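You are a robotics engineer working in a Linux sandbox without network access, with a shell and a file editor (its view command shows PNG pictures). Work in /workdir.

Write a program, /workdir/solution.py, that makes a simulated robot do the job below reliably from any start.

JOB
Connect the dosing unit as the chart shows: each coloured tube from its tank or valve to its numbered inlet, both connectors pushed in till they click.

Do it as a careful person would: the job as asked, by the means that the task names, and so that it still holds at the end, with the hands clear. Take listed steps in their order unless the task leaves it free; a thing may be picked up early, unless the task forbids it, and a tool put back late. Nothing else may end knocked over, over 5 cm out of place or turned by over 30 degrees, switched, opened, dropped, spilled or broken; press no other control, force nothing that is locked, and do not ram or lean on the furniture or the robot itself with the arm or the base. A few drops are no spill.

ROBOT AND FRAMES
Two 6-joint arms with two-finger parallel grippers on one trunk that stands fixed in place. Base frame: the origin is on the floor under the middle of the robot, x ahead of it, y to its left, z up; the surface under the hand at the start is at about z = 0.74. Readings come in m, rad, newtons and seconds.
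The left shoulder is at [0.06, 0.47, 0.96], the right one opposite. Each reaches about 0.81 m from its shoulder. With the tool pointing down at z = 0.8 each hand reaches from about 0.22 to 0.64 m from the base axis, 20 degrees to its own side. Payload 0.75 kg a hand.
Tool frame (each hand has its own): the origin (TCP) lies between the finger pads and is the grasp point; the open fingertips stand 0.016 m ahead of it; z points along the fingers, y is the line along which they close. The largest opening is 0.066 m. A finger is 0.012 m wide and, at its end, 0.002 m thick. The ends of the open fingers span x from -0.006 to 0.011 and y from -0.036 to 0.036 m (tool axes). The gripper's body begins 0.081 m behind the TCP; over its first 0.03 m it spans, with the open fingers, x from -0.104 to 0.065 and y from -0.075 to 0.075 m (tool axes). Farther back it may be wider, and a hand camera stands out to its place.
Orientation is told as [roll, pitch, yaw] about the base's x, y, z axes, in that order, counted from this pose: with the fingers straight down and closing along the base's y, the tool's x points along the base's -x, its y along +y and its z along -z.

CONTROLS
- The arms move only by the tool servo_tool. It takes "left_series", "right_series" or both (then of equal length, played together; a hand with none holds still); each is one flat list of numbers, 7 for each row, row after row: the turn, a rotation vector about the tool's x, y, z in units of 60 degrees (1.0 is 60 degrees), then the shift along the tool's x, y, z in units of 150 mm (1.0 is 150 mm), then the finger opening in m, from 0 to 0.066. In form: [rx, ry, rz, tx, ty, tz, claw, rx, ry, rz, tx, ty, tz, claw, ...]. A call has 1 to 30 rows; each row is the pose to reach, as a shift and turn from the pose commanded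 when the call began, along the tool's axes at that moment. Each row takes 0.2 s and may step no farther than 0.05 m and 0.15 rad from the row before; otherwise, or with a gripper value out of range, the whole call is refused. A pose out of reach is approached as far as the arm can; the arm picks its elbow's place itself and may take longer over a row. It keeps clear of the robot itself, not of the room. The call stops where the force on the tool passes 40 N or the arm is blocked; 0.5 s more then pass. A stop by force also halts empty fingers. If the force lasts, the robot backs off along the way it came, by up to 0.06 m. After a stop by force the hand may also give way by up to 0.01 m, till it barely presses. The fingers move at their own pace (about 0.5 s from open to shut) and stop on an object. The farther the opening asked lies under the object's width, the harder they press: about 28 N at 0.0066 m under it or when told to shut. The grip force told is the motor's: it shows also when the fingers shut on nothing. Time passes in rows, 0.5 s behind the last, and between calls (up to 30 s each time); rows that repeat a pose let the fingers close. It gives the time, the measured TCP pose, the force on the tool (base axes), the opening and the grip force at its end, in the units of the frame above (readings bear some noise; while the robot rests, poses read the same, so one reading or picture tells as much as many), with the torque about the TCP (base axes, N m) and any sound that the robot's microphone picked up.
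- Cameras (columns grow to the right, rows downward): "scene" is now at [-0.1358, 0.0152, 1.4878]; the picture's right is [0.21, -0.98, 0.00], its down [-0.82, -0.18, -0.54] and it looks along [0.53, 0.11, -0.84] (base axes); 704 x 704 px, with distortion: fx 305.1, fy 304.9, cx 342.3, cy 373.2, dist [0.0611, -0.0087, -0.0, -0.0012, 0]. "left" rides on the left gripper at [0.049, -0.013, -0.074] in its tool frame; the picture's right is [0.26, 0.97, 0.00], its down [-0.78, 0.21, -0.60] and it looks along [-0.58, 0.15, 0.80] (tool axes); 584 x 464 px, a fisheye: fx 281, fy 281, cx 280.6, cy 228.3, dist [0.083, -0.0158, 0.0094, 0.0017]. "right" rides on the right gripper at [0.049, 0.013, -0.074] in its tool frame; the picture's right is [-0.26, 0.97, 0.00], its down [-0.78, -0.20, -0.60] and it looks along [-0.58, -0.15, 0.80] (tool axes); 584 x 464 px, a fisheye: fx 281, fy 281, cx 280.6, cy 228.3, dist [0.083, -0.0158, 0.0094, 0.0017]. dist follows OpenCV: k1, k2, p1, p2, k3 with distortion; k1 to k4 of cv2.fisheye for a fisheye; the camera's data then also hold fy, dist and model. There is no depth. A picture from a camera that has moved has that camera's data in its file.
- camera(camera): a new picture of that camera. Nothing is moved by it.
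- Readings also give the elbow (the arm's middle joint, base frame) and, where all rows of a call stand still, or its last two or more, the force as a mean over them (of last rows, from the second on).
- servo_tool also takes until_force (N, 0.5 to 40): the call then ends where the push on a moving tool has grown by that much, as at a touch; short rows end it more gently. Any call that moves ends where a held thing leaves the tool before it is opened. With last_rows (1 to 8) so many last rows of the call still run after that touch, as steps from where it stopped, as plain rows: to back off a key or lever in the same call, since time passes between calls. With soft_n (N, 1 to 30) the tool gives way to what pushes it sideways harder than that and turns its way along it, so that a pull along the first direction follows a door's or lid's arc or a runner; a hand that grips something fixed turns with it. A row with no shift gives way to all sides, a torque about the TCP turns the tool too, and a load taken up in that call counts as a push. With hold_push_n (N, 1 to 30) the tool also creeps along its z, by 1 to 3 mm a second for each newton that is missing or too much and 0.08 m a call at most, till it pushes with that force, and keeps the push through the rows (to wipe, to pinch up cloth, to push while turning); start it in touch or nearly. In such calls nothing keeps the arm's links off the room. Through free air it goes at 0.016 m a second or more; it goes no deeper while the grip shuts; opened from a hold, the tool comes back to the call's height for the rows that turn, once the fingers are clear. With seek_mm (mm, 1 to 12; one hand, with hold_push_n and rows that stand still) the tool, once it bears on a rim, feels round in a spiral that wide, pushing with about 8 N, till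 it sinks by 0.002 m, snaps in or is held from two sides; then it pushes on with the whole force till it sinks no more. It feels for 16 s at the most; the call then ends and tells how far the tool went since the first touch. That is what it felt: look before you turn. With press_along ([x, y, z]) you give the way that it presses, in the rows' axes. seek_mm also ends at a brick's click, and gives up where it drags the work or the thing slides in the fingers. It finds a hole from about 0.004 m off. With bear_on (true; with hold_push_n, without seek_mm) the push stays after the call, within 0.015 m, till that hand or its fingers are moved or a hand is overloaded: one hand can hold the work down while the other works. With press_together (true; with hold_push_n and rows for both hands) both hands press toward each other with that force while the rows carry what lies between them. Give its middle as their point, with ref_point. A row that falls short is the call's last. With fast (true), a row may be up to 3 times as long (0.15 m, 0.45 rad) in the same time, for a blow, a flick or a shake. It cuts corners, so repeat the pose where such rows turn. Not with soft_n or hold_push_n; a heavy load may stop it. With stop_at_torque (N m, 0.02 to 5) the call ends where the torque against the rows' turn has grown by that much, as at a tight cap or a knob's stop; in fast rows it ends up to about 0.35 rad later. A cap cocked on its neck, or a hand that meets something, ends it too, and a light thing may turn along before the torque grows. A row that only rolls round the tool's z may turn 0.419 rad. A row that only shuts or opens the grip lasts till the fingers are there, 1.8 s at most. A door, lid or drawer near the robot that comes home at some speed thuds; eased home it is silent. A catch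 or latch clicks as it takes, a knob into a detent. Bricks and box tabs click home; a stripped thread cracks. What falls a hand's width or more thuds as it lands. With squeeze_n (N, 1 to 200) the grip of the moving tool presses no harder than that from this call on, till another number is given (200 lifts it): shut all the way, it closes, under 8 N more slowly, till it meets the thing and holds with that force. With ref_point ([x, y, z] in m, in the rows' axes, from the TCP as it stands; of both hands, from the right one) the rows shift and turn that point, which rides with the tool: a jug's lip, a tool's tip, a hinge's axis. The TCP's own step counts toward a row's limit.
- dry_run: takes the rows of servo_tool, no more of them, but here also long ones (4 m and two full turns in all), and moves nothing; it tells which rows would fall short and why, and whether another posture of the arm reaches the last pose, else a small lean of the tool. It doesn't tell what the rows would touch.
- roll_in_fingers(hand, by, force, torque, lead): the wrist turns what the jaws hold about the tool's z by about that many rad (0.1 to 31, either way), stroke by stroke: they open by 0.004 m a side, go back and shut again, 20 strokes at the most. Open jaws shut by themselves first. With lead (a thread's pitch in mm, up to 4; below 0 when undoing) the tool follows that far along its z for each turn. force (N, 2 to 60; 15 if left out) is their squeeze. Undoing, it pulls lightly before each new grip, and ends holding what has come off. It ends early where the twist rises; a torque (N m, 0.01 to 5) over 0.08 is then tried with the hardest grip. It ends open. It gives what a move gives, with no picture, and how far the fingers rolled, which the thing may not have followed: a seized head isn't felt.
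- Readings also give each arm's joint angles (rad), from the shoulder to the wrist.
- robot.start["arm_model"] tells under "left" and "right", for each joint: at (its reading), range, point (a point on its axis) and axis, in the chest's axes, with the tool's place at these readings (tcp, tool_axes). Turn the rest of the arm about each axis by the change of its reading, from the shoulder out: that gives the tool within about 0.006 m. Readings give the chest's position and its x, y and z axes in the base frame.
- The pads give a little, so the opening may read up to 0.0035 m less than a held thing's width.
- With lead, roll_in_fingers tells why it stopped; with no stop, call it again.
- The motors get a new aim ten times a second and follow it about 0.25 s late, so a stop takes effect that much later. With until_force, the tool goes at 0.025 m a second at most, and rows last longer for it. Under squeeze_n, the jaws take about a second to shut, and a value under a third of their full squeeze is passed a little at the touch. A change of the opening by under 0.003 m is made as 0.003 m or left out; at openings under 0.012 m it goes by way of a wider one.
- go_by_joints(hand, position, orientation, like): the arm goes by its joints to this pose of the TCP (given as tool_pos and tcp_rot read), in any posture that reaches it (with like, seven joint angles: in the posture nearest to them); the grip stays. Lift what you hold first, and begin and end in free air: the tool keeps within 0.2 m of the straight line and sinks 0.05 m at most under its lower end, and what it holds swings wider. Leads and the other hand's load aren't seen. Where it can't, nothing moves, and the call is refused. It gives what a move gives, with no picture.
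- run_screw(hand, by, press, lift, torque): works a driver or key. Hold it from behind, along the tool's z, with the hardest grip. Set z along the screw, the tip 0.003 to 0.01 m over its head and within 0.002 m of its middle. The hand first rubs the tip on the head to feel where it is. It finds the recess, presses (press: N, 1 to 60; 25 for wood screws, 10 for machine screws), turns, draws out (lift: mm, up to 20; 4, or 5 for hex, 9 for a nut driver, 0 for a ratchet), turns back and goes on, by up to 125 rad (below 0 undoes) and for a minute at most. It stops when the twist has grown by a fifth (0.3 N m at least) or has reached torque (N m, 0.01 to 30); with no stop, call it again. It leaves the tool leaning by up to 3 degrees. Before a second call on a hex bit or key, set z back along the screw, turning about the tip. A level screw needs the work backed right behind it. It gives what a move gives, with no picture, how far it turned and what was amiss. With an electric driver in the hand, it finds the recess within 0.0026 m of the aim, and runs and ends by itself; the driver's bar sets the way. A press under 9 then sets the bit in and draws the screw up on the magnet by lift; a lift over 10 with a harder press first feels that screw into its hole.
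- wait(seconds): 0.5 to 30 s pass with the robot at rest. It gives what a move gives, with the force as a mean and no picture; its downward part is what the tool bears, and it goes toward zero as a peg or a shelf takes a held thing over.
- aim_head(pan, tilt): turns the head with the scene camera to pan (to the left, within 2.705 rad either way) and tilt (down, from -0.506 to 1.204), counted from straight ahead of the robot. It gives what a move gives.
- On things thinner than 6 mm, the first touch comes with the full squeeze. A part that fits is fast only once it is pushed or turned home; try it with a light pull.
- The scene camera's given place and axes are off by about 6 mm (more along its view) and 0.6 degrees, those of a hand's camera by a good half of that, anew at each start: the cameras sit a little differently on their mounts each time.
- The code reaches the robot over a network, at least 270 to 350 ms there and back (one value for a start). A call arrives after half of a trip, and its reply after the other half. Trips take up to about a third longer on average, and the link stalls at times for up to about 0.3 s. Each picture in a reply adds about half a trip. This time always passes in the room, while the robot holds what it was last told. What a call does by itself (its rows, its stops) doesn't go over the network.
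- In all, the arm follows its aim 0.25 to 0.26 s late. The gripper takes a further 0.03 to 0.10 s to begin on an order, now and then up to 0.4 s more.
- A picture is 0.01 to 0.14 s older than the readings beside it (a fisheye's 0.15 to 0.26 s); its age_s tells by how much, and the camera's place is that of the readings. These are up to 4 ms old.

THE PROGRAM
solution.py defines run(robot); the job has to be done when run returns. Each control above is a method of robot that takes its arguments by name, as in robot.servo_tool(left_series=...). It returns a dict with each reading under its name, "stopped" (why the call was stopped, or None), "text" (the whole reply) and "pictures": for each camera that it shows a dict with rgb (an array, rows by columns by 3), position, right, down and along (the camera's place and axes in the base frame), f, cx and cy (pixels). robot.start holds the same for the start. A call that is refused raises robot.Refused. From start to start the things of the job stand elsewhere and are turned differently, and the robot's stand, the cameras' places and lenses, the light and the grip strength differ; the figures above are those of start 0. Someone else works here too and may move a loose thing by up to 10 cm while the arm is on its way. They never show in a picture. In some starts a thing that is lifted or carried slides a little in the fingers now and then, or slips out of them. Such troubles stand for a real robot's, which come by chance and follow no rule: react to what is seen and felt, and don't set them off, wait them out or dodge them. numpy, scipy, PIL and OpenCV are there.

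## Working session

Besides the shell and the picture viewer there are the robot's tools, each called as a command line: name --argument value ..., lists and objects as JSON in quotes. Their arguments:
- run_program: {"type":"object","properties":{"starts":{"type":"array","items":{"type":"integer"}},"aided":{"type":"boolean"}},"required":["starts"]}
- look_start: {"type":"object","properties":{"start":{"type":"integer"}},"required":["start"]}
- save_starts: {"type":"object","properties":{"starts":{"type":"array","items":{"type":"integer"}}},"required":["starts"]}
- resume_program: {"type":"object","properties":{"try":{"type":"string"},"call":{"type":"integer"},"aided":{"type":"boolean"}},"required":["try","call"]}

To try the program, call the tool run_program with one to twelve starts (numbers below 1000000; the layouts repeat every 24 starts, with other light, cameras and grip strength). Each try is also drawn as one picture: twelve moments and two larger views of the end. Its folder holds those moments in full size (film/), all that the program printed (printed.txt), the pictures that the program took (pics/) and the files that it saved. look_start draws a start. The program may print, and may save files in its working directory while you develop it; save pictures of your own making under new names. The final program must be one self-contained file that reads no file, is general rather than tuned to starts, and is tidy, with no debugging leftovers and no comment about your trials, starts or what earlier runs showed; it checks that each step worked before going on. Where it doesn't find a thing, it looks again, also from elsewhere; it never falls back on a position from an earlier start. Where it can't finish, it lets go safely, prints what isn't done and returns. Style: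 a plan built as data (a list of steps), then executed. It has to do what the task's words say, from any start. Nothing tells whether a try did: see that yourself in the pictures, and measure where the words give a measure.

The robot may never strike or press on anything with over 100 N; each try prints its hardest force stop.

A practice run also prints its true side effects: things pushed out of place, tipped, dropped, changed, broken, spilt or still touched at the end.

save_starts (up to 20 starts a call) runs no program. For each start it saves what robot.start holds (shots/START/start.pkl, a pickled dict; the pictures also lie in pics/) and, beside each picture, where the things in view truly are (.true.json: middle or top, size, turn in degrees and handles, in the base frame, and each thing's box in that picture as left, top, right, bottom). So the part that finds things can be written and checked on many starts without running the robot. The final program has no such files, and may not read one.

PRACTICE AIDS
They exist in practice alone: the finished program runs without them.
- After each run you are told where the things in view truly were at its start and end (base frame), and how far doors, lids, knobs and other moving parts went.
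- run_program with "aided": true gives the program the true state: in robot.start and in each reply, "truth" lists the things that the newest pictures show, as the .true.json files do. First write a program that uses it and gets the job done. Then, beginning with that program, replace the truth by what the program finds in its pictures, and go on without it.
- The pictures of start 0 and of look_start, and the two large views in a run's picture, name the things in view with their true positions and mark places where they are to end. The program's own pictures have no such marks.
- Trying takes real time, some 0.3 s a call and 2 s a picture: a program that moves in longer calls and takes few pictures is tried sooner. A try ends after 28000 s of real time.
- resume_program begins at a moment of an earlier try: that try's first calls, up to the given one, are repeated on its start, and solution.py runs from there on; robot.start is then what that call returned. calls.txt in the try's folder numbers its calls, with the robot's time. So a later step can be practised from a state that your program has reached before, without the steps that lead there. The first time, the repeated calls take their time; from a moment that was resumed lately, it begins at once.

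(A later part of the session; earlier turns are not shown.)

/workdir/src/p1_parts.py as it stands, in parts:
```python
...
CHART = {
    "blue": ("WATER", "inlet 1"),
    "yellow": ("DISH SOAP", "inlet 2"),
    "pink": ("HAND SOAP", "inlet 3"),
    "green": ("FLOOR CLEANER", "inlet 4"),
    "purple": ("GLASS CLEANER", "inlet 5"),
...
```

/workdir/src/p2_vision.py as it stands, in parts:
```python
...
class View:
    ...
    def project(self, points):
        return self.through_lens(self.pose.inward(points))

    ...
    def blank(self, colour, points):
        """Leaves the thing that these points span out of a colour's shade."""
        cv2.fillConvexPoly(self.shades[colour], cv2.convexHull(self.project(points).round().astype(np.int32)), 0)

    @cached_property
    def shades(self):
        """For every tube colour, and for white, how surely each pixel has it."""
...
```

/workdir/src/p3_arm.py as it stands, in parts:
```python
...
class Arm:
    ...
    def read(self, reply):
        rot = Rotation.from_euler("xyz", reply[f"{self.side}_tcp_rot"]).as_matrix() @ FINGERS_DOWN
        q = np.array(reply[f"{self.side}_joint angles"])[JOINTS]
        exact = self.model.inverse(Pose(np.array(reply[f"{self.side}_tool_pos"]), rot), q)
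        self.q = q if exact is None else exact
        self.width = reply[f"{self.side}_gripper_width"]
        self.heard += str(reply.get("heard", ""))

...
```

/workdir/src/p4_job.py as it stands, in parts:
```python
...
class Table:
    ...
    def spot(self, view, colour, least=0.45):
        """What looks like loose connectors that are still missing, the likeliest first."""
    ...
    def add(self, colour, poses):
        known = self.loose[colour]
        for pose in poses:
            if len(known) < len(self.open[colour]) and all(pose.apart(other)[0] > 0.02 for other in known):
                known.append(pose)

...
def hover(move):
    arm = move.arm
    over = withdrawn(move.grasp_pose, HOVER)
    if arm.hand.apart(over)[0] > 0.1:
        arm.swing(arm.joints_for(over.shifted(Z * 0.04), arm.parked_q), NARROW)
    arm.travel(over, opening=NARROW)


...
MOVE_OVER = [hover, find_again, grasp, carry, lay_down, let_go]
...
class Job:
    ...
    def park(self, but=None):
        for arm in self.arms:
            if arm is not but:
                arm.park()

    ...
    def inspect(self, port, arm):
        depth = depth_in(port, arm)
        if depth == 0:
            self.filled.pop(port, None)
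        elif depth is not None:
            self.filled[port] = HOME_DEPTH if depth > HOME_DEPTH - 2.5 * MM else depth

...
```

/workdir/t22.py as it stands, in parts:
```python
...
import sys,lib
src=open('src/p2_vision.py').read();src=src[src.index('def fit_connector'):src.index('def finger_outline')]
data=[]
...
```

```bash
cd /workdir && sed -n 1,300p src/p4_job.py
```

```text
# ---------------------------------------------------------------- choosing

PITCHES = (12, 18, 24, 30)
GRASP_LEANS = (0, -10, 10, -20, 20)
PLUG_LEANS = (0, 10, 20, 30)
HOVER = 60 * MM            # how far above a connector the fingers wait
LANE = 34 * MM             # how far before a port a connector's tip comes down
CRUISE = 40 * MM           # the height at which connectors are carried
STAYS_IN = 8 * MM          # from this depth on a port holds a connector up
NUDGE = 45 * MM            # how far a connector may be shifted with another tube between the fingers
DETOUR = 1.8               # what it costs to lay a connector down and take it again
SHIFTS = np.array([(back, sign * aside, 0) for back in (0, -30, -65) for sign in (-1, 1)
                   for aside in (0, 12, 22, 32, 45, 60, 80, 105, 135)]) * MM


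@dataclass
class Move:
    """One job for a hand: a connector goes into its port, or to a better place on the table."""
    cost: float
    arm: Arm
    port: str
    connector: Pose
    pitch: float
    grasp_lean: float
    lean: float = 0.0
    at: float = BARREL
    caged: bool = False        # a hanging tube will be between the fingers
    in_port: bool = False
    lay_down: Pose = None
    held: Pose = None          # the connector in the tool's frame

    @property
    def colour(self):
        return TUBE_OF[self.port]

    @property
    def grasp_pose(self):
        return gripping(self.connector, self.pitch, self.grasp_lean, self.at)

    def hand_for(self, connector):
        return leaned(connector, self.lean) @ self.held.inverse()

    @property
    def tip(self):
        """The held connector's tip, from the mouth of its port."""
        return (self.arm.hand @ self.held).outward(X * TIP) - PORTS[self.port]


def cheapest(moves):
    return min(moves, key=lambda move: move.cost)


def stacked(arrays):
    return np.vstack([np.zeros((0, 3)), *arrays])


def depths_of(hand, points):
    """How deep the worst of these points lies between the fingers, and within one of them."""
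    points = hand.inward(points)
    return finger_depths(points, NARROW + 4 * MM)[1].max(initial=-1), finger_depths(points, NARROW)[0].max(initial=-1)


def clutter(hand, points):
    """What it costs that the fingers close round these points, land on them or press them aside."""
    caught, pressed = depths_of(hand, points)
    return 3 * ramp(caught, -4 * MM, 1 * MM) + 0.8 * ramp(pressed, -4 * MM, 4 * MM)


def cover(connector, points):
    """From 0 to 1, how nearly one of these points lies over or under a connector."""
    along, aside, _ = connector.inward(points).T
    return ramp(np.abs(aside[(along > TAIL) & (along < TIP + 4 * MM)]).min(initial=1), 15 * MM, 8 * MM)


def burden(connector, points):
    """How hard these points make it to take a connector."""
    return cover(connector, points) + min((lean / 18) ** 2 + clutter(gripping(connector, 20, lean), points) for lean in (0, -10, 10))


def legs_towards(port, y):
    """Where a plugged tube will hang whose other end is at this y."""
    span = y - PORTS[port][1]
    bend = np.sign(span) * ramp(abs(span), 0.09, 0.26)
    return stacked([hull_of(seated(port)), *(leg_of(port, bend + doubt) for doubt in (-0.2, 0, 0.2))])


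def pushing(arm, port, pitch, setbacks):
    """The cheapest move that pushes a connector home with this arm and pitch."""
    lever = abs(arm.base.outward(arm.model.points[0])[1] - PORTS[port][1])
    tried = sum(0.4 + 0.6 * (move.pitch == pitch) for move in setbacks if (move.port, move.arm) == (port, arm))
    best = Move(np.inf, arm, port, seated(port), pitch, 0, in_port=True)
    for lean in -arm.sign * np.array(PLUG_LEANS):
        cost = (lean / 30) ** 2 + 1.5 * ramp(lever, 0.42, 0.58) + 0.03 * abs(pitch - 20) + tried
        if cost < best.cost:
            cost += 0.6 * max(arm.strain(gripping(seated(port, depth), pitch, lean)) for depth in (HOME_DEPTH, -LANE))
            best = cheapest([best, replace(best, cost=cost, grasp_lean=lean, lean=lean)])
    return best


class Table:
    """What lies where, and what is best done next."""

    def __init__(self, job, view):
        self.job = job
        self.ways = list(itertools.product(job.arms, PITCHES))
        self.open = {colour: [port for port in ports if port not in job.filled] for colour, ports in CHART.items()}
        self.plugs = stacked(hull_of(seated(port, depth)) for port, depth in job.filled.items())
        self.legs = stacked(trace_leg(view, port) for port in job.filled)
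        self.lying = lying_tubes(view, stacked([self.plugs, self.legs]))
        self.loose = {colour: [pose for name, pose in job.sighted if name == colour] for colour in CHART}
        for colour in CHART:
            self.add(colour, self.spot(view, colour))

    def spot(self, view, colour, least=0.45):
        """What looks like loose connectors that are still missing, the likeliest first."""
        if len(self.loose[colour]) >= len(self.open[colour]):
            return []
        for port in set(CHART[colour]) - set(self.open[colour]):
            view.blank(colour, hull_of(seated(port, self.job.filled[port])))
        spotted = [(score - 0.2 * self.tries_at(pose), pose) for score, pose in spot_connectors(view, colour, least)]
        return [pose for score, pose in sorted(spotted, key=lambda item: -item[0]) if score > least - 0.15]

    def add(self, colour, poses):
        known = self.loose[colour]
        for pose in poses:
            if len(known) < len(self.open[colour]) and all(pose.apart(other)[0] > 0.02 for other in known):
                known.append(pose)

    def search(self, arm):
        """Adds the missing connectors that a hand's camera shows."""
        view = arm.look()
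        for colour in CHART:
            for guess in self.spot(view, colour, 0.25):
                pose, quality = locate_connector(view, colour, [guess], arm.hand, arm.width)
                self.add(colour, [pose] if quality > 0.55 else [])

    def tries_at(self, connector):
        return sum(move.held is None and move.connector.apart(connector)[0] < 15 * MM for move in self.job.setbacks)

    def others(self, connector):
        return [pose for poses in self.loose.values() for pose in poses if pose is not connector]

    def obstacles(self, connector):
        """Points on all tubes and connectors but this one."""
        along, aside, _ = connector.inward(self.lying).T
        own = (np.abs(along + 15 * MM) < 55 * MM) & (np.abs(aside) < 13 * MM)
        return stacked([self.lying[~own], self.legs, self.plugs, *map(hull_of, self.others(connector))])

    def mate_of(self, connector, port):
        return next((pose for pose in self.loose[TUBE_OF[port]] if pose is not connector), None)

    def new_legs(self, connector, port):
        """Where this connector's tube will hang once it is in the port."""
        other, mate = PARTNER[port], self.mate_of(connector, port)
        if mate is not None:
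            return legs_towards(port, mate.pos[1])
        return stacked([legs_towards(port, PORTS[other][1]), legs_towards(other, PORTS[port][1])])

    def urgency(self, connector, port):
        """Low for a connector that lies free and whose tube will not hang over others."""
        legs, mate = self.new_legs(connector, port), self.mate_of(connector, port)
        cost = (0.4 * burden(connector, self.obstacles(connector)) + self.tries_at(connector)
                + sum(min(burden(pose, legs), DETOUR + burden(pose, self.obstacles(pose))) for pose in self.others(connector))
                + 0.5 * sum(move.port == port and move.held is not None for move in self.job.setbacks))
        if mate is not None:
            roots = [pose.outward(-X * 0.15)[1] for pose in (connector, mate)]
            crossed = (roots[0] - roots[1]) * (PORTS[port] - PORTS[PARTNER[port]])[1] < 0
            cost += 0.2 + 6 * crossed + 3 * abs(connector.pos[1] - PORTS[port][1])
        return cost

    def taking(self, move, obstacles):
        """This move with the cost and the lean of its best grasp."""
        best = replace(move, cost=np.inf)
        for lean in GRASP_LEANS:
            hand = replace(move, grasp_lean=lean).grasp_pose
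            cost = (lean / 18) ** 2 + clutter(hand, obstacles) + 0.4 * (move.at == COLLAR)
            if cost < best.cost and max(depths_of(hand, self.plugs)) < 1.5 * MM:
                cost += max(move.arm.strain(hand), move.arm.strain(withdrawn(hand, HOVER)))
                caged = depths_of(hand, self.legs)[0] > -1 * MM
                best = cheapest([best, replace(move, cost=cost, grasp_lean=lean, caged=caged)])
        return best

    def best_move(self, connector, port, shun=None):
        """The best way to bring a connector to its port; with points to shun, to a place clear of them."""
        obstacles = self.obstacles(connector)
        pushes = [pushing(arm, port, pitch, self.job.setbacks) for arm, pitch in self.ways]

        def plugging(pose, points):
            takes = [self.taking(replace(push, connector=pose, in_port=False), points) for push in pushes]
            return cheapest(replace(take, cost=take.cost + 4 * take.caged + push.cost) for take, push in zip(takes, pushes))

        best = plugging(connector, obstacles)
        if shun is not None:
            best = replace(best, cost=np.inf)
        if best.cost < DETOUR + cheapest(pushes).cost or self.job.detours.count(TUBE_OF[port]) >= 4:
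            return best
        takes = [self.taking(Move(0, arm, port, connector, pitch, 0, at=at), obstacles)
                 for arm, pitch in self.ways for at in GRIP_WIDTHS]
        around = obstacles if shun is None else stacked([obstacles, shun])
        root = connector.outward(-X * 0.2)
        places = np.unique(np.minimum(connector.pos + SHIFTS, (-0.06, 1, 1)) * (1, 1, 0) + Z * LYING, axis=0)
        spots = [pointing(place, unit((place - root) * (1, 1, 0) + X * 0.1)) for place in places]
        detours = [(DETOUR + 5 * spot.apart(connector)[0] + 2 * cover(spot, around), spot) for spot in spots]
        for detour, spot in sorted(detours, key=lambda item: item[0] + burden(item[1], around)):
            if detour + burden(spot, around) + cheapest(takes).cost + cheapest(pushes).cost > best.cost:
                break
            onward = plugging(spot, around).cost
            for take in takes:
                cost = detour + take.cost + onward + 4 * (take.caged and spot.apart(connector)[0] > NUDGE)
                if cost < best.cost:
                    cost += take.arm.strain(replace(take, connector=spot).grasp_pose)
                    best = cheapest([best, replace(take, cost=cost, lay_down=spot, lean=take.grasp_lean)])
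        return best

    def moves(self):
        """What can be done, the best first."""
        filled, setbacks = self.job.filled, self.job.setbacks
        ports = [port for port in PORTS if sum(move.port == port for move in setbacks) < 8]
        for port in ports:
            if filled.get(port, HOME_DEPTH) < HOME_DEPTH:
                push = cheapest(pushing(arm, port, pitch, setbacks) for arm, pitch in self.ways)
                yield replace(push, connector=seated(port, filled[port]))
        tasks = sorted(((connector, port) for port in ports if port not in filled for connector in self.loose[TUBE_OF[port]]),
                       key=lambda task: self.urgency(*task))
        for connector, port in tasks:
            move, legs = self.best_move(connector, port), self.new_legs(connector, port)
            if move.cost < np.inf and move.lay_down is None:
                for other, its_port in tasks:
                    if other is not connector and burden(other, legs) > DETOUR + burden(other, self.obstacles(other)):
                        yield self.best_move(other, its_port, legs)
            yield move

    def next_move(self):
        return next((move for move in self.moves() if move.cost < np.inf), None)


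# ---------------------------------------------------------------- steps with one connector

FIT_BIAS = 0.9 * MM        # a connector between the pads looks this much farther off than it is
# The force of each push (N), and the radius on which the connector is worked round meanwhile.
PUSHES = [*[(force, 0.0) for force in (0, 0, 2, 4, 6.5, 9, 11.5, 14, 16, 18)],
          (18, 1 * MM), (19, 2 * MM), (21, 2 * MM), (23, 3 * MM)]


class Rethink(Exception):
    """A connector does not lie as the move supposed."""


def hover(move):
    arm = move.arm
    over = withdrawn(move.grasp_pose, HOVER)
    if arm.hand.apart(over)[0] > 0.1:
        arm.swing(arm.joints_for(over.shifted(Z * 0.04), arm.parked_q), NARROW)
    arm.travel(over, opening=NARROW)


def find_again(move):
    arm, expected = move.arm, move.connector
    view = arm.look()
    spotted = [] if move.in_port else spot_connectors(view, move.colour, 0.3)
    guesses = [pose for _, pose in spotted if pose.apart(expected)[0] < 0.03][:1] + [expected]
    pose, quality = locate_connector(view, move.colour, guesses, arm.hand, arm.width)
    dbg("sight", move, pose or expected, quality, view)  #DBG
    if quality < 0.5:
        raise Setback(f"the {move.colour} connector is not where it was seen")
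    move.connector = pose
    if not move.in_port and np.greater(pose.apart(expected), (15 * MM, 0.25)).any():
        raise Rethink


def grasp(move):
    arm = move.arm
    spread = (4 * MM, 4 * MM, 2 * MM, 0.08, 0.12)
    for height in (18 * MM, 0, 0, 0):
        arm.creep(withdrawn(move.grasp_pose, height))
        view = arm.look()
        pose, quality = fit_connector(view, move.colour, move.connector, spread, arm.hand, arm.width)
        dbg("sight", move, pose, quality, view)  #DBG
        if quality < 0.35:
            raise Setback(f"the {move.colour} connector is not where it was seen")
        move.connector = pointing(pose.pos, pose.rot[:, 0])
        miss = arm.hand.inward(move.grasp_pose.outward(PAD)) - PAD
        if (np.abs(miss) < np.array([3, 2.5, 1.8]) * MM).all():
            break
    lying = arm.hand.inverse() @ move.connector
    move.held = in_fingers(lying.pos, lying.rot[:, 0])
    arm.trail = TRAIL
    arm.grip(0.0)
    dbg_print("   grasp miss", miss * 1e3, arm.width)  #DBG
    check_grip(move)


def check_grip(move):
    least, most = GRIP_WIDTHS[move.at]
    if not least < move.arm.width < most:
        raise Setback(f"the fingers do not hold the {move.colour} connector")
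```

```bash
cd /workdir && sed -n 300,600p src/p4_job.py; cat src/dev.py; cat replan.py; cat build.py
```

```text
def watch_held(move):
    """Measures how the connector sits in the fingers, and where the hand is."""
    arm = move.arm
    check_grip(move)
    view = arm.picture()
    spread = (1.5 * MM, 0.7 * MM, 1.2 * MM, 0.04, 0.025)
    fits = []
    for slide, tilt in itertools.product((0, -6, 6, -12, 12), (0, -0.2, 0.2)):
        guess = arm.hand @ move.held.nudged(np.array([slide * MM, 0, 0, 0, tilt, 0]))
        fits.append(fit_connector(view, move.colour, guess, spread, arm.hand, arm.width))
        if fits[0][1] > 0.7:
            break
    (pose, quality), guess = max(fits, key=lambda fit: fit[1]), arm.hand @ move.held
    for _ in range(4):
        if pose.apart(guess)[1] > 0.04:
            guess, (pose, quality) = pose, fit_connector(view, move.colour, pose, spread, arm.hand, arm.width)
    if quality < 0.45:
        raise Setback(f"the {move.colour} connector does not show in the fingers")
    move.held = arm.hand.inverse() @ pose.shifted(FIT_BIAS * unit(view.pose.pos - pose.pos))
    arm.learn(view, find_marks(view, 4, marks_beside(view.pose.pos, pose)))
    dbg("held", move, arm.hand @ move.held, quality, view)  #DBG
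    if move.held.rot[2, 0] < 0 or arm.strain(move.hand_for(seated(move.port, STAYS_IN + 3 * MM))) == np.inf:
        raise Setback(f"the {move.colour} connector has shifted too far in the fingers")


def fly(arm, goal):
    """Takes what is held up, and over the tubes to a place above the goal."""
    def aloft(hand):
        return withdrawn(hand, max(0.0, CRUISE - hand.outward(PAD)[2]) / -hand.rot[2, 2])

    arm.travel(aloft(arm.hand), aloft(goal), stride=0.02)


def carry(move):
    if move.lay_down is None or move.connector.apart(move.lay_down)[0] > NUDGE:
        fly(move.arm, move.hand_for(move.lay_down or seated(move.port, -LANE)))
    check_grip(move)


def align(move):
    arm = move.arm
    for gap in (LANE, 20 * MM, 10 * MM):
        arm.creep(move.hand_for(seated(move.port, -gap)))
        watch_held(move)
    for gap in (5, 2, 1):
        arm.creep(move.hand_for(seated(move.port, -gap * MM)))
        dbg_print("   tip", move.tip * 1e3)  #DBG
        if gap < 5 and np.linalg.norm(move.tip[1:]) < 0.8 * MM:
            break
    dbg_look(move)  #DBG


def push(move):
    """Pushes ever harder along the port's axis, at last working round it. Tells if it clicked."""
    arm, aside = move.arm, np.zeros(3)
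    arm.heard = ""
    for force, radius in PUSHES:
        tip = move.tip
        aside = np.clip(aside - np.clip(tip / MM, -1.5, 1.5), -2.5, 2.5) * (0, 1, 1)
        goal = seated(move.port, tip[0] + 1.5 * MM)
        angles = np.arange(13) * np.pi / 4 if radius else []
        offsets = [0 * X] + [radius * (Y * np.cos(angle) + Z * np.sin(angle)) for angle in angles]
        arm.press([move.hand_for(goal.shifted(offset)) for offset in offsets], goal.outward(X * SHOULDER), X * force + aside)
        dbg_print("   push", force, radius * 1e3, aside[1:], "tip", move.tip * 1e3, arm.heard)  #DBG
        if arm.clicked or (force > 6 and move.tip[0] < 2 * MM) or move.tip[0] > HOME_DEPTH + 5 * MM:
            break
    arm.relax()
    return arm.clicked


def insert(move):
    """Pushes the connector home. One that sticks part way in is left there for a fresh grip."""
    for attempt in range(3):
        if push(move):
            return
        if attempt == 2 or (move.tip[0] > STAYS_IN and (attempt or not move.in_port)):
            raise Setback(f"the {move.colour} connector does not click into {move.port}")
        move.arm.travel(move.hand_for(seated(move.port, -LANE - 8 * MM)), stride=8 * MM)
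        align(move)


def lay_down(move):
    move.arm.travel(withdrawn(move.hand_for(move.lay_down), 8 * MM), stride=0.012)
    move.arm.creep(move.hand_for(move.lay_down.shifted(Z * 1.5 * MM)))


def let_go(move):
    move.arm.grip(NARROW)
    move.arm.travel(withdrawn(move.arm.hand, 45 * MM), stride=0.015)


def put_back(move):
    """After a setback: leaves what is held in its port, or else takes it back to where it lay."""
    arm = move.arm
    arm.relax()
    if move.held is None or arm.width < 1.5 * MM or move.tip[0] > STAYS_IN:
        return
    if move.tip[0] > -LANE and abs(move.tip[2]) < 15 * MM:
        arm.travel(arm.hand.shifted(-X * (LANE + move.tip[0])), stride=8 * MM)
    place = pointing((-0.1, PORTS[move.port][1], LYING), X) if move.in_port else move.connector
    goal = withdrawn(replace(move, connector=place).grasp_pose, 5 * MM)
    if np.linalg.norm((goal.outward(PAD) - arm.hand.outward(PAD))[:2]) > NUDGE:
        fly(arm, goal)
    arm.travel(goal, stride=0.012)


def depth_in(port, arm):
    """How deep a connector is seen to be in a port: 0 if the port shows empty, None if nothing is sure."""
    view = arm.look()
    if any(mark.port == port for mark, _ in view.found):
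        return 0.0
    spread = (4 * MM, 0.5 * MM, 0.5 * MM, 0.03, 0.02)
    pose, quality = max((fit_connector(view, TUBE_OF[port], seated(port, depth), spread, arm.hand, arm.width)
                         for depth in (HOME_DEPTH, 11 * MM, 6 * MM)), key=lambda fit: fit[1])
    dbg("seat", Move(0, arm, port, pose, 0, 0), pose, quality, view)  #DBG
    return pose.outward(X * TIP)[0] if quality > 0.6 else None


PLUG_IN = [hover, find_again, grasp, carry, align, insert, let_go]
PUSH_HOME = [hover, find_again, grasp, insert, let_go]
MOVE_OVER = [hover, find_again, grasp, carry, lay_down, let_go]
GIVE_UP = [put_back, let_go]


# ---------------------------------------------------------------- the whole job

HEAD_AIMS = [(0.0, 0.85), (0.0, 0.7), (0.2, 1.0), (-0.2, 1.0)]
# Poses of the left hand, mirrored for the right: place in the base frame, then heading, pitch and lean.
LOOKOUTS = [((0.42, 0.10, 0.89), (0, 35, 0)), ((0.42, 0.10, 0.88), (30, 35, 0)), ((0.43, 0.06, 0.86), (0, 35, -20)),
            ((0.44, 0.20, 0.87), (0, 25, 0)), ((0.39, 0.18, 0.92), (-15, 25, 0))]
SEARCH_POSES = [((x, y, 0.9), (0, 5, 0)) for x in (0.41, 0.3) for y in (0.08, 0.22, 0.36)]


class Job:
    def __init__(self, robot):
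        self.robot = robot
        self.arms = [Arm(robot, side) for side in ("left", "right")]
        self.base = None
        self.filled = {}           # the ports that hold a connector, and how deep
        self.sighted = []          # connectors measured from close by since anything was last touched
        self.setbacks = []
        self.detours = []

    def park(self, but=None):
        for arm in self.arms:
            if arm is not but:
                arm.park()

    def scene(self):
        self.park()
        view = View(self.robot.camera(camera="scene")["pictures"]["scene"])
        view.pose = view.told if self.base is None else self.base @ view.told
        return view

    def find_unit(self):
        for pan, tilt in HEAD_AIMS:
            self.robot.aim_head(pan=pan, tilt=tilt)
            self.base = locate_unit(self.scene())
            if self.base is not None:
                break
        else:
            raise Setback("the dosing unit is not to be seen")
        level = pointing(np.zeros(3), unit(self.base.rot[:, 0] * (1, 1, 0)))
        origin = self.base.inverse().pos * (1, 1, 0) + Z * (TABLE_IN_BASE - TABLE)
        for arm in self.arms:
            arm.base = level.shifted(-level.rot @ origin)

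    def calibrate(self, arm):
        views = []
        for lookout in LOOKOUTS:
            arm.take_post(*lookout)
            view = arm.look(margin=7) if views else arm.recognise()
            views += [view] if view else []
            dbg_print(arm.side, view and len(view.found))  #DBG
        if not views:
            raise Setback(f"the {arm.side} camera does not find the dosing unit")
        arm.learn_mount(views)
        dbg_print(arm.side, "mount", (arm.mount_at(arm.state).pos - arm.told_mount.pos) * 1e3, np.degrees(arm.state[OFFSETS]))  #DBG
        arm.park()

    def choose(self):
        """Looks the table over, if need be from close by, and gives the next move or None."""
        table = Table(self, self.scene())
        move = table.next_move()
        for arm, post in itertools.product(self.arms, SEARCH_POSES):
            if move is None and len(self.filled) < len(PORTS):
                self.park(but=arm)
                arm.take_post(*post)
                table.search(arm)
                move = table.next_move()
        dbg_table(table, move)  #DBG
        return move

    def inspect(self, port, arm):
        depth = depth_in(port, arm)
        if depth == 0:
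            self.filled.pop(port, None)
        elif depth is not None:
            self.filled[port] = HOME_DEPTH if depth > HOME_DEPTH - 2.5 * MM else depth

    def inspect_all(self):
        for port in PORTS:
            move = cheapest(pushing(arm, port, pitch, ()) for arm in self.arms for pitch in PITCHES)
            self.park(but=move.arm)
            hover(move)
            self.inspect(port, move.arm)

    def carry_out(self, move):
        self.park(but=move.arm)
        self.sighted = []
        try:
            for step in MOVE_OVER if move.lay_down else PUSH_HOME if move.in_port else PLUG_IN:
                step(move)
            if move.lay_down:
                self.detours.append(move.colour)
            else:
                self.filled[move.port] = HOME_DEPTH
        except Rethink:
            self.sighted = [(move.colour, move.connector)]
            dbg_print("  !! SETBACK RETHINK")  #DBG
            return
        except Setback as setback:
            print(f"Setback: {setback}.")
            dbg_print("  !! SETBACK", setback)  #DBG
            self.setbacks.append(move)
            for step in GIVE_UP:
                with contextlib.suppress(Setback):
                    step(move)
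        if move.lay_down is None:
            self.inspect(move.port, move.arm)

    def connect_all(self):
        inspected = False
        for _ in range(60):
            dbg_snapshot(self)  #DBG
            move = self.choose()
            if move:
                self.carry_out(move)
            elif inspected:
                return
            else:
                self.inspect_all()
            inspected = move is None


def run(robot):
    job = Job(robot)
    dbg_job(job)  #DBG
    plan = [(job.find_unit,), *[(job.calibrate, arm) for arm in job.arms], (job.connect_all,)]
    try:
        for action, *arguments in plan:
            action(*arguments)
    except Setback as setback:
        print(f"Stopped: {setback}.")
    with contextlib.suppress(Setback):
        job.park()
    for port in PORTS:
        if job.filled.get(port) != HOME_DEPTH:
            print(f"Not done: the {TUBE_OF[port]} tube is not clicked into {port}.")


# ---- development only
import pickle, time, traceback
np.set_printoptions(precision=1, suppress=True, linewidth=200)
D = dict(n=0, truth=None, log=[], fits=[], job=None, t=0, pic=0)
class Spy:
    def __init__(s, r): s.r = r; s.start = r.start; s.Refused = r.Refused
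    def __getattr__(s, name):
        def call(**kw):
            o = getattr(s.r, name)(**kw); D['n'] += 1; D['t'] = o.get('t', D['t'])
            if name == 'camera': D['truth'] = o.get('truth'); D['pic'] = D['n']
            e = {k: v for k, v in o.items() if k not in ('pictures', 'text')}
            e['pictures'] = {c: {k: v for k, v in p.items() if k != 'rgb'} for c, p in o.get('pictures', {}).items()}
            D['log'].append((name, kw, e))
            if o.get('stopped'): dbg_print('  !! stopped', D['n'], o['stopped'])
            if o.get('heard'): dbg_print('  !! heard', D['n'], o['heard'])
            for k in o:
                if 'reach' in k or 'short' in k: dbg_print('  !!', k, o[k])
            return o
        return call
def origin():
    y = D['job'].arms[0].base.inverse().pos[1]
    return np.array([.5259, min((.005, .055, -.095), key=lambda v: abs(v - y)), .786])
def truth_of(colour, pose):
    T = [x for x in D['truth'] or [] if x['name'] == colour + ' connector']
    return min(T, key=lambda x: np.linalg.norm(x['centre'] - origin() - pose.pos)) if T else None
def dbg(tag, move, pose, quality, view):
    t = truth_of(move.colour, pose); arm = move.arm; h = arm.hand.inverse() @ pose
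    s = '' if t is None else ' ERR %s yaw %.1f tilt %s' % ((pose.pos + origin() - t['centre']) * 1e3, (np.degrees(np.arctan2(pose.rot[1, 0], pose.rot[0, 0])) - t['yaw']) % 180 - 90, t['tilt'] - 90)
    dbg_print('  #%d %s q%.2f m%d%s at %s ax %s hand %s %.1f%s' % (D['pic'], tag, quality, len(view.found), '*' * any(m.port == move.port for m, _ in view.found), pose.pos * 1e3, np.degrees(pose.rot[1:, 0]), h.pos * 1e3, np.degrees(np.arcsin(h.rot[2, 0])), s))
    D['fits'].append(dict(tag=tag, n=D['pic'], side=arm.side, colour=move.colour, port=move.port, pose=(pose.pos, pose.rot), cam=(view.pose.pos, view.pose.rot), hand=(arm.hand.pos, arm.hand.rot), width=arm.width, white=view.white, truth=t, origin=origin(), q=quality, state=arm.state, cov=arm.covariance, joints=arm.q))
def dbg_print(*a): D['out'].append(' '.join(map(str, a)))
D['out'] = []
def dbg_look(move):
    if not LOOKS: return
    arm = move.arm; keep = arm.state, arm.covariance
    v = arm.picture(); v.found = []; arm.state, arm.covariance = keep; dbg('last', move, arm.hand @ move.held, 0, v)
def dbg_job(job): D['job'] = job
def dbg_table(table, move):
    dbg_print('== call %d t %.0f loose' % (D['n'], D['t']), ' '.join('%s(%d,%d,%d)' % (c[:2], p.pos[0] * 1e3, p.pos[1] * 1e3, np.degrees(np.arctan2(p.rot[1, 0], p.rot[0, 0]))) for c, ps in table.loose.items() for p in ps))
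    if move: dbg_print('== MOVE %s(%d,%d,%d) %s %s P%d L%d/%d c%.1f k%.1f%s%s%s' % (move.colour[:3], *move.connector.pos[:2] * 1e3, np.degrees(np.arctan2(move.connector.rot[1, 0], move.connector.rot[0, 0])), move.port.replace('inlet ', 'i')[:5], move.arm.side[0], move.pitch, move.grasp_lean, move.lean, move.cost, clutter(move.grasp_pose, table.obstacles(move.connector)), ' COLLAR' * (move.at == COLLAR), ' CAGED' * bool(move.caged), ' TO(%d,%d)' % tuple(move.lay_down.pos[:2] * 1e3) if move.lay_down else ' INPORT' if move.in_port else ''))
LOOKS = False
D['snaps'] = {}
def plain(v): return ('pose', v.pos, v.rot) if isinstance(v, Pose) else v
def unplain(v): return Pose(*v[1:]) if isinstance(v, tuple) and len(v) == 3 and isinstance(v[0], str) else v
def dbg_snapshot(job):
    import copy
    D['snaps'][D['n']] = copy.deepcopy(dict(t=D['t'], base=plain(job.base), filled=job.filled, detours=job.detours, sighted=[(c, plain(p)) for c, p in job.sighted],
        arms=[{k: plain(v) for k, v in vars(a).items() if k not in ('robot', 'model')} for a in job.arms],
        setbacks=[{k: (v.side if k == 'arm' else plain(v)) for k, v in vars(m).items()} for m in job.setbacks]))
def restore(robot, L, S):
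    robot.start = L['start']; job = Job(robot); job.base = unplain(S['base']); job.filled = dict(S['filled']); job.detours = list(S.get('detours', [])); job.sighted = [(c, unplain(p)) for c, p in S.get('sighted', [])]
    for a, d in zip(job.arms, S['arms']): vars(a).update({k: unplain(v) for k, v in d.items()})
    job.setbacks = [Move(**{k: (job.arms[v == 'right'] if k == 'arm' else unplain(v)) for k, v in d.items() if k != 'colour'}) for d in S['setbacks']]
    D['job'] = job
    return job
RESUME = None
_run = run
def run(robot):
    try:
        if RESUME:
            L = pickle.load(open('/workdir/runs/%s/log.pkl' % RESUME[0], 'rb')); job = restore(Spy(robot), L, L['snaps'][RESUME[1]]); job.connect_all(); job.park(); print(job.filled)
        else: _run(Spy(robot))
    except Exception: traceback.print_exc(file=__import__('sys').stdout)
    open('debug.txt', 'w').write('\n'.join(D['out']) + '\n')
    print('END calls', D['n'], 't', D['t'], 'cpu', time.process_time())
    pickle.dump(dict(log=D['log'], fits=D['fits'], snaps=D['snaps'], start={k: v for k, v in robot.start.items()}), open('log.pkl', 'wb'))
from rl import *
import sys,time
exec(open('/workdir/src/dev.py').read().split('_run = run')[0])
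class R: pass
def job_at(L,n): return restore(R(),L,L['snaps'][n])
def scene_after(L,n,job):
    k=min(i+1 for i,e in enumerate(L['log']) if e[0]=='camera' and e[1]['camera']=='scene' and i+1>n)
    v=view_of(L,k);v.pose=job.base@v.told;return k,v
if __name__=='__main__':
  L=load(sys.argv[1])
  for n in L['snaps']:
    job=job_at(L,n);k,v=scene_after(L,n,job)
    if len(sys.argv)>2 and str(k) not in sys.argv[2:]: continue
    t0=time.time();t=Table(job,v);D['n']=k;D['out']=[];dbg_table(t,t.next_move());print(k,D['out'][0].split('loose')[1] if len(sys.argv)>2 else '',*[o[8:] for o in D['out'][1:]],'%.1fs'%(time.time()-t0))
import sys
mode=sys.argv[1]
s=''.join(open(f'/workdir/src/{f}.py').read() for f in('p1_parts','p2_vision','p3_arm','p4_job'))
if mode=='final': s=''.join(l for l in s.splitlines(True) if not l.rstrip().endswith('#DBG'))
else: s+=open('/workdir/src/dev.py').read()
open('/workdir/solution.py','w').write(s);compile(s,'solution.py','exec');print(len(s.splitlines()),'lines')
```

```bash
cd /workdir && python - <<'E'
import re
p='src/p4_job.py';s=open(p).read()
s=s.replace('''        self.sighted = []
        try:
            for step in MOVE_OVER''','''        others = [(colour, pose) for colour, pose in self.sighted if pose is not move.connector]
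        self.sighted = []
        try:
            for step in MOVE_OVER''')
s=s.replace('''            self.sighted = [(move.colour, move.connector)]
''','''            self.sighted = [(move.colour, move.connector), *others]
''')
s=s.replace('''            self.park(but=move.arm)
            hover(move)
            self.inspect(port, move.arm)
''','''            self.park(but=move.arm)
            with contextlib.suppress(Setback):
                hover(move)
            self.inspect(port, move.arm)
''')
s=s.replace('''        self.loose = {colour: [pose for name, pose in job.sighted if name == colour] for colour in CHART}
        for colour in CHART:
            self.add(colour, self.spot(view, colour))
''','''        self.loose = {colour: [] for colour in CHART}
        for colour in CHART:
            self.add(colour, [pose for name, pose in job.sighted if name == colour])
            self.add(colour, self.spot(view, colour))
''')
open(p,'w').write(s)
p='src/p2_vision.py';s=open(p).read()
s=s.replace('''        cv2.fillConvexPoly(self.shades[colour], cv2.convexHull(self.project(points).round().astype(np.int32)), 0)
''','''        corners = cv2.convexHull(self.project(points).round().astype(np.int32))
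        cv2.fillConvexPoly(self.shades[colour], corners, 0)
        cv2.polylines(self.shades[colour], [corners], True, 0, 3)
''')
open(p,'w').write(s)
E
python build.py dev && python replan.py 018_start8 2>&1 | tail -30; cat rl.py | head -40
```

```text
1502 lines
27  gre(-106,-256,0) FLOOR r P18 L0/0 c0.1 k0.0 1.2s
64  blu(-96,359,9) WATER l P12 L10/0 c0.5 k0.0 1.1s
100  pur(-83,-11,0) i5 r P30 L10/0 c1.5 k0.0 0.9s
135  yel(-68,-49,0) DISH  l P18 L-10/-10 c2.7 k0.0 TO(-133,-27) 1.7s
167  blu(-51,264,-8) i1 l P12 L0/0 c0.2 k0.0 0.9s
197  yel(-68,-49,0) DISH  l P30 L-10/-10 c2.7 k0.0 TO(-133,-129) 1.5s
205  yel(-68,-49,0) DISH  l P30 L-10/-10 c2.7 k0.0 TO(-133,-129) 1.5s
236  pur(-83,60,11) GLASS l P18 L0/0 c0.1 k0.0 0.8s
268  yel(-69,27,-10) i2 l P12 L-10/0 c1.3 k0.8 0.8s
299  gre(-75,-163,16) i4 r P12 L0/0 c3.2 k0.0 TO(-105,-195) 3.6s
367  yel(-68,-49,0) DISH  l P18 L-10/-10 c6.7 k3.6 CAGED TO(-98,-17) 2.5s
385  yel(-51,-62,-18) DISH  r P18 L10/0 c9.3 k3.8 CAGED 3.2s
394  yel(-44,-57,-12) DISH  l P24 L-10/-10 c9.5 k3.6 CAGED TO(-74,-25) 3.0s
404  yel(-44,-57,-12) DISH  l P24 L-10/-10 c9.9 k3.6 CAGED TO(-74,-25) 3.0s
415  yel(-30,47,-4) DISH  l P30 L0/0 c13.6 k3.1 COLLAR CAGED TO(-95,-12) 6.3s
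422  yel(-215,-20,-45) DISH  r P12 L10/0 c2.3 k0.0 0.8s
433  yel(-44,-57,-12) DISH  l P24 L-10/-10 c10.9 k3.6 CAGED TO(-74,-25) 2.8s
443  yel(-209,-22,-47) DISH  r P12 L10/0 c3.2 k0.0 0.7s
450  0.6s
499  gre(-16,-42,0) i4 l P24 L-10/-10 c0.5 k3.0 INPORT 0.6s
533  gre(-16,-42,0) i4 l P30 L-10/-10 c1.1 k3.0 INPORT 0.6s
541  gre(-65,-17,48) i4 l P18 L-20/-10 c2.8 k0.0 0.7s
574  0.5s
623  0.5s
from lib import *
from PIL import Image
import glob,os
def load(run):
    d=glob.glob(f'/workdir/runs/{run}*')[0];L=pickle.load(open(d+'/log.pkl','rb'));L['dir']=d
    cams=[i+1 for i,e in enumerate(L['log']) if e[0]=='camera'];fs=sorted((f for f in glob.glob(d+'/pics/*.png') if not os.path.basename(f).startswith('000')),key=lambda f:int(os.path.basename(f).split('_')[0]))
    L['file']=dict(zip(cams,fs[-len(cams):]));return L
def view_of(L,n,white=None):
    name,kw,e=L['log'][n-1];c=kw['camera'];p=dict(e['pictures'][c]);p['rgb']=np.array(Image.open(L['file'][n]).convert('RGB'));return View(p,white)
def fit_view(L,f):
    v=view_of(L,f['n'],f['white']);v.pose=Pose(*f['cam']);return v
def crop(v,pose,size=150,z=3,pts=None,label=''):
    im=cv2.resize((255*(v.rgb/255)**.8).astype(np.uint8),None,fx=z,fy=z,interpolation=cv2.INTER_CUBIC)
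    if pts is None: pts=v.project(pose.outward(outline(pose.inward(v.pose.pos))[0]))
    for u in pts: cv2.circle(im,tuple(int(x) for x in u*z+z/2),1,(0,255,0),-1)
    c=(v.project(pose.pos)*z).astype(int);im=np.pad(im,((600,600),(600,600),(0,0)));h=size*z//2;c=np.clip(c+600,h,[im.shape[1]-h,im.shape[0]-h])
    im=im[c[1]-h:c[1]+h,c[0]-h:c[0]+h].copy();cv2.putText(im,label,(5,20),0,.6,(255,255,0),2);return im
def sheet(ims,cols,out='v/a.png'):
    ims=list(ims)+[ims[0]*0]*(-len(ims)%cols)
    Image.fromarray(np.vstack([np.hstack(ims[i:i+cols]) for i in range(0,len(ims),cols)])).save(out)
```

run_program --starts '[8,9,23,3]' --aided true

```text
start 8: the program ran to its end; ended at 277 s after 192 calls; force stops 0; side effects: ds yellow tube b is still touched; picture: runs/020_start8/film.png
truly, at the start (base frame, m): green tube middle [0.295, -0.16, 0.743]; green connector middle [0.425, -0.131, 0.748], turned -93.0 degrees; green connector middle [0.421, -0.203, 0.748], turned -93.0 degrees; pink tube middle [0.324, 0.179, 0.743]; pink connector middle [0.45, 0.222, 0.748], turned -86.0 degrees; pink connector middle [0.455, 0.15, 0.748], turned -86.0 degrees; blue tube middle [0.307, 0.363, 0.743]; blue connector middle [0.43, 0.416, 0.748], turned -82.0 degrees; blue connector middle [0.439, 0.344, 0.748], turned -82.0 degrees; yellow tube middle [0.325, 0.035, 0.745]; yellow connector middle [0.452, 0.078, 0.748], turned -87.0 degrees; yellow connector middle [0.455, 0.006, 0.748], turned -87.0 degrees; purple tube middle [0.313, 0.073, 0.743]; purple connector middle [0.44, 0.115, 0.748], turned -87.0 degrees; purple connector middle [0.443, 0.043, 0.748], turned -89.0 degrees; cup peg middle [0.416, -0.381, 0.792], turned -90.0 degrees
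truly, at the end (base frame, m): green tube middle [0.362, -0.191, 0.754]; green connector middle [0.45, -0.109, 0.748], turned -72.0 degrees; green connector middle [0.513, -0.197, 0.786], turned -90.0 degrees; pink tube middle [0.324, 0.179, 0.743]; pink connector middle [0.45, 0.222, 0.748], turned -86.0 degrees; pink connector middle [0.455, 0.15, 0.748], turned -86.0 degrees; blue tube middle [0.368, 0.375, 0.754]; blue connector middle [0.513, 0.385, 0.786], turned -90.0 degrees; blue connector middle [0.472, 0.322, 0.748], turned -96.0 degrees; yellow tube middle [0.281, 0.016, 0.746]; yellow connector middle [0.422, 0.059, 0.748], turned -81.0 degrees; yellow connector middle [0.382, 0.026, 0.75], turned -67.0 degrees; purple tube middle [0.357, 0.003, 0.755]; purple connector middle [0.436, 0.116, 0.748], turned -61.0 degrees; purple connector middle [0.513, -0.029, 0.786], turned -90.0 degrees; push cap middle [0.306, 0.58, 0.758], turned -90.0 degrees
Setback: the right arm fell short.
Setback: the left arm stopped in row 5 (left hand): the held thing left the tool.
Traceback (most recent call last):
  File "solution.py", line 1498, in run
    else: _run(Spy(robot))
          ~~~~^^^^^^^^^^^^
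  File "solution.py", line 1427, in run
    action(*arguments)
    ~~~~~~^^^^^^^^^^^^
  File "solution.py", line 1413, in connect_all
    self.carry_out(move)
    ~~~~~~~~~~~~~~^^^^^^
  File "solution.py", line 1388, in carry_out
    step(move)
    ~~~~^^^^^^
  File "solution.py", line 1262, in let_go
    move.arm.travel(withdrawn(move.arm.hand, 45 * MM), stride=0.015)
    ~~~~~~~~~~~~~~~^^^^^^^^^^^^^^^^^^^^^^^^^^^^^^^^^^^^^^^^^^^^^^^^^
  File "solution.py", line 749, in travel
    self.command(goals + goals[-1:], stride, opening)
    ~~~~~~~~~~~~^^^^^^^^^^^^^^^^^^^^^^^^^^^^^^^^^^^^^
  File "solution.py", line 734, in command
    self.send(poses, opening)
    ~~~~~~~~~^^^^^^^^^^^^^^^^
  File "solution.py", line 717, in send
    reply = self.robot.servo_tool(**{f"{self.side}_series": series})
  File "solution.py", line 1445, in call
    o = getattr(s.r, name)(**kw); D['n'] += 1; D['t'] = o.get('t', D['t'])
Refused: row 1 steps farther than a row can; nothing moved
END calls 191 t 276.1 cpu 13.799725276

start 9: the program ran to its end; ended at 172 s after 112 calls; force stops 0; side effects: ds pink tube b is still touched; picture: runs/020_start9/film.png
truly, at the start (base frame, m): green tube middle [0.289, -0.256, 0.743]; green connector middle [0.42, -0.232, 0.748], turned -94.0 degrees; green connector middle [0.412, -0.303, 0.748], turned -96.0 degrees; pink tube middle [0.33, 0.125, 0.743]; pink connector middle [0.445, 0.192, 0.748], turned -76.0 degrees; pink connector middle [0.463, 0.123, 0.748], turned -75.0 degrees; blue tube middle [0.327, 0.345, 0.743]; blue connector middle [0.459, 0.322, 0.748], turned -116.0 degrees; blue connector middle [0.427, 0.257, 0.748], turned -116.0 degrees; yellow tube middle [0.348, -0.168, 0.745]; yellow connector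 middle [0.471, -0.126, 0.748], turned -87.0 degrees; yellow connector middle [0.481, -0.193, 0.748], turned -89.0 degrees; purple tube middle [0.302, 0.013, 0.746]; purple connector middle [0.417, 0.048, 0.75], turned 116.0 degrees; purple connector middle [0.417, -0.023, 0.748], turned 66.0 degrees; cup peg middle [0.416, -0.431, 0.792], turned -90.0 degrees
truly, at the end (base frame, m): green tube middle [0.289, -0.256, 0.743]; green connector middle [0.42, -0.232, 0.748], turned -94.0 degrees; green connector middle [0.412, -0.303, 0.748], turned -96.0 degrees; pink tube middle [0.351, 0.067, 0.752]; pink connector middle [0.446, 0.191, 0.748], turned -60.0 degrees; pink connector middle [0.493, 0.008, 0.779], turned -90.0 degrees; blue tube middle [0.355, 0.337, 0.754]; blue connector middle [0.513, 0.335, 0.786], turned -90.0 degrees; blue connector middle [0.429, 0.255, 0.748], turned -106.0 degrees; yellow tube middle [0.35, -0.17, 0.745]; yellow connector middle [0.474, -0.135, 0.748], turned -87.0 degrees; yellow connector middle [0.481, -0.193, 0.748], turned -89.0 degrees; purple tube middle [0.355, -0.066, 0.767]; purple connector middle [0.513, -0.079, 0.786], turned 90.0 degrees; purple connector middle [0.411, -0.12, 0.751], turned 50.0 degrees; cup peg middle [0.416, -0.431, 0.792], turned -90.0 degrees
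Traceback (most recent call last):
  File "solution.py", line 1498, in run
    else: _run(Spy(robot))
          ~~~~^^^^^^^^^^^^
  File "solution.py", line 1427, in run
    action(*arguments)
    ~~~~~~^^^^^^^^^^^^
  File "solution.py", line 1413, in connect_all
    self.carry_out(move)
    ~~~~~~~~~~~~~~^^^^^^
  File "solution.py", line 1388, in carry_out
    step(move)
    ~~~~^^^^^^
  File "solution.py", line 1247, in insert
    if push(move):
       ~~~~^^^^^^
  File "solution.py", line 1236, in push
    arm.press([move.hand_for(goal.shifted(offset)) for offset in offsets], goal.outward(X * SHOULDER), X * force + aside)
    ~~~~~~~~~^^^^^^^^^^^^^^^^^^^^^^^^^^^^^^^^^^^^^^^^^^^^^^^^^^^^^^^^^^^^^^^^^^^^^^^^^^^^^^^^^^^^^^^^^^^^^^^^^^^^^^^^^^^^
  File "solution.py", line 783, in press
    self.command(goals, 0.03)
    ~~~~~~~~~~~~^^^^^^^^^^^^^
  File "solution.py", line 734, in command
    self.send(poses, opening)
    ~~~~~~~~~^^^^^^^^^^^^^^^^
  File "solution.py", line 717, in send
    reply = self.robot.servo_tool(**{f"{self.side}_series": series})
  File "solution.py", line 1445, in call
    o = getattr(s.r, name)(**kw); D['n'] += 1; D['t'] = o.get('t', D['t'])
Refused: -14.77311491112971 is not a number from -10 to 10
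END calls 111 t 171.7 cpu 7.500056373

start 23: the program ran to its end; ended at 125 s after 80 calls; force stops 0; side effects: ds purple tube a is still touched; picture: runs/020_start23/film.png
truly, at the start (base frame, m): green tube middle [0.333, -0.306, 0.743]; green connector middle [0.439, -0.225, 0.748], turned -68.0 degrees; green connector middle [0.465, -0.292, 0.748], turned -68.0 degrees; pink tube middle [0.288, 0.106, 0.744]; pink connector middle [0.39, 0.192, 0.748], turned -65.0 degrees; pink connector middle [0.421, 0.126, 0.749], turned -66.0 degrees; blue tube middle [0.336, 0.228, 0.743]; blue connector middle [0.425, 0.321, 0.748], turned -54.0 degrees; blue connector middle [0.468, 0.263, 0.748], turned -54.0 degrees; yellow tube middle [0.309, -0.125, 0.743]; yellow connector middle [0.422, -0.054, 0.748], turned -73.0 degrees; yellow connector middle [0.442, -0.123, 0.748], turned -73.0 degrees; purple tube middle [0.286, 0.075, 0.745]; purple connector middle [0.438, 0.063, 0.748], turned -102.0 degrees; purple connector middle [0.366, -0.019, 0.748], turned -116.0 degrees; cup peg middle [0.416, -0.431, 0.792], turned -90.0 degrees
truly, at the end (base frame, m): green tube middle [0.333, -0.306, 0.743]; green connector middle [0.439, -0.225, 0.748], turned -68.0 degrees; green connector middle [0.465, -0.292, 0.748], turned -68.0 degrees; pink tube middle [0.274, 0.178, 0.747]; pink connector middle [0.379, 0.226, 0.75], turned 126.0 degrees; pink connector middle [0.402, 0.176, 0.748], turned 81.0 degrees; blue tube middle [0.369, 0.317, 0.754]; blue connector middle [0.513, 0.335, 0.786], turned -90.0 degrees; blue connector middle [0.471, 0.262, 0.748], turned -81.0 degrees; yellow tube middle [0.309, -0.125, 0.743];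 yellow connector middle [0.422, -0.054, 0.748], turned -73.0 degrees; yellow connector middle [0.442, -0.123, 0.748], turned -73.0 degrees; purple tube middle [0.329, 0.126, 0.754]; purple connector middle [0.496, 0.167, 0.785], turned -90.0 degrees; purple connector middle [0.37, -0.022, 0.748], turned -139.0 degrees; cup peg middle [0.416, -0.431, 0.792], turned -90.0 degrees
Traceback (most recent call last):
  File "solution.py", line 1498, in run
    else: _run(Spy(robot))
          ~~~~^^^^^^^^^^^^
  File "solution.py", line 1427, in run
    action(*arguments)
    ~~~~~~^^^^^^^^^^^^
  File "solution.py", line 1413, in connect_all
    self.carry_out(move)
    ~~~~~~~~~~~~~~^^^^^^
  File "solution.py", line 1388, in carry_out
    step(move)
    ~~~~^^^^^^
  File "solution.py", line 1247, in insert
    if push(move):
       ~~~~^^^^^^
  File "solution.py", line 1236, in push
    arm.press([move.hand_for(goal.shifted(offset)) for offset in offsets], goal.outward(X * SHOULDER), X * force + aside)
    ~~~~~~~~~^^^^^^^^^^^^^^^^^^^^^^^^^^^^^^^^^^^^^^^^^^^^^^^^^^^^^^^^^^^^^^^^^^^^^^^^^^^^^^^^^^^^^^^^^^^^^^^^^^^^^^^^^^^^
  File "solution.py", line 783, in press
    self.command(goals, 0.03)
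    ~~~~~~~~~~~~^^^^^^^^^^^^^
  File "solution.py", line 734, in command
    self.send(poses, opening)
    ~~~~~~~~~^^^^^^^^^^^^^^^^
  File "solution.py", line 717, in send
    reply = self.robot.servo_tool(**{f"{self.side}_series": series})
  File "solution.py", line 1445, in call
    o = getattr(s.r, name)(**kw); D['n'] += 1; D['t'] = o.get('t', D['t'])
Refused: row 1 steps farther than a row can; nothing moved
END calls 79 t 124.1 cpu 6.07197182

start 3: the program ran to its end; ended at 290 s after 195 calls; force stops 0; side effects: ds blue tube b is still touched; picture: runs/020_start3/film.png
truly, at the start (base frame, m): green tube middle [0.332, -0.306, 0.743]; green connector middle [0.415, -0.203, 0.748], turned -55.0 degrees; green connector middle [0.457, -0.262, 0.748], turned -55.0 degrees; pink tube middle [0.349, 0.233, 0.743]; pink connector middle [0.479, 0.197, 0.748], turned -118.0 degrees; pink connector middle [0.439, 0.138, 0.748], turned -122.0 degrees; blue tube middle [0.297, 0.389, 0.743]; blue connector middle [0.429, 0.361, 0.748], turned -113.0 degrees; blue connector middle [0.405, 0.334, 0.748], turned -99.0 degrees; yellow tube middle [0.341, -0.027, 0.745]; yellow connector middle [0.472, -0.055, 0.748], turned -118.0 degrees; yellow connector middle [0.438, -0.117, 0.748], turned -116.0 degrees; purple tube middle [0.332, 0.025, 0.744]; purple connector middle [0.45, 0.071, 0.748], turned -85.0 degrees; purple connector middle [0.468, 0.005, 0.749], turned -85.0 degrees; cup peg middle [0.416, -0.431, 0.792], turned -90.0 degrees
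truly, at the end (base frame, m): green tube middle [0.363, -0.238, 0.754]; green connector middle [0.453, -0.16, 0.748], turned -74.0 degrees; green connector middle [0.513, -0.247, 0.786], turned -90.0 degrees; pink tube middle [0.374, 0.21, 0.753]; pink connector middle [0.513, 0.255, 0.786], turned -90.0 degrees; pink connector middle [0.481, 0.113, 0.748], turned -114.0 degrees; blue tube middle [0.344, 0.179, 0.749]; blue connector middle [0.407, 0.347, 0.748], turned -43.0 degrees; blue connector middle [0.493, 0.078, 0.771], turned -90.0 degrees; yellow tube middle [0.376, -0.1, 0.757]; yellow connector middle [0.491, -0.033, 0.748], turned -87.0 degrees; yellow connector middle [0.513, -0.16, 0.786], turned -90.0 degrees; purple tube middle [0.335, 0.006, 0.744]; purple connector middle [0.45, 0.071, 0.748], turned -84.0 degrees; purple connector middle [0.471, -0.012, 0.749], turned -75.0 degrees; cup peg middle [0.416, -0.431, 0.792], turned -90.0 degrees
Setback: the right arm fell short.
Setback: the purple connector is not where it was seen.
Traceback (most recent call last):
  File "solution.py", line 1498, in run
    else: _run(Spy(robot))
          ~~~~^^^^^^^^^^^^
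  File "solution.py", line 1427, in run
    action(*arguments)
    ~~~~~~^^^^^^^^^^^^
  File "solution.py", line 1413, in connect_all
    self.carry_out(move)
    ~~~~~~~~~~~~~~^^^^^^
  File "solution.py", line 1388, in carry_out
    step(move)
    ~~~~^^^^^^
  File "solution.py", line 1247, in insert
    if push(move):
       ~~~~^^^^^^
  File "solution.py", line 1236, in push
    arm.press([move.hand_for(goal.shifted(offset)) for offset in offsets], goal.outward(X * SHOULDER), X * force + aside)
    ~~~~~~~~~^^^^^^^^^^^^^^^^^^^^^^^^^^^^^^^^^^^^^^^^^^^^^^^^^^^^^^^^^^^^^^^^^^^^^^^^^^^^^^^^^^^^^^^^^^^^^^^^^^^^^^^^^^^^
  File "solution.py", line 783, in press
    self.command(goals, 0.03)
    ~~~~~~~~~~~~^^^^^^^^^^^^^
  File "solution.py", line 734, in command
    self.send(poses, opening)
    ~~~~~~~~~^^^^^^^^^^^^^^^^
  File "solution.py", line 717, in send
    reply = self.robot.servo_tool(**{f"{self.side}_series": series})
  File "solution.py", line 1445, in call
    o = getattr(s.r, name)(**kw); D['n'] += 1; D['t'] = o.get('t', D['t'])
Refused: -12.450199042525417 is not a number from -10 to 10
END calls 194 t 289.2 cpu 14.078195277
```

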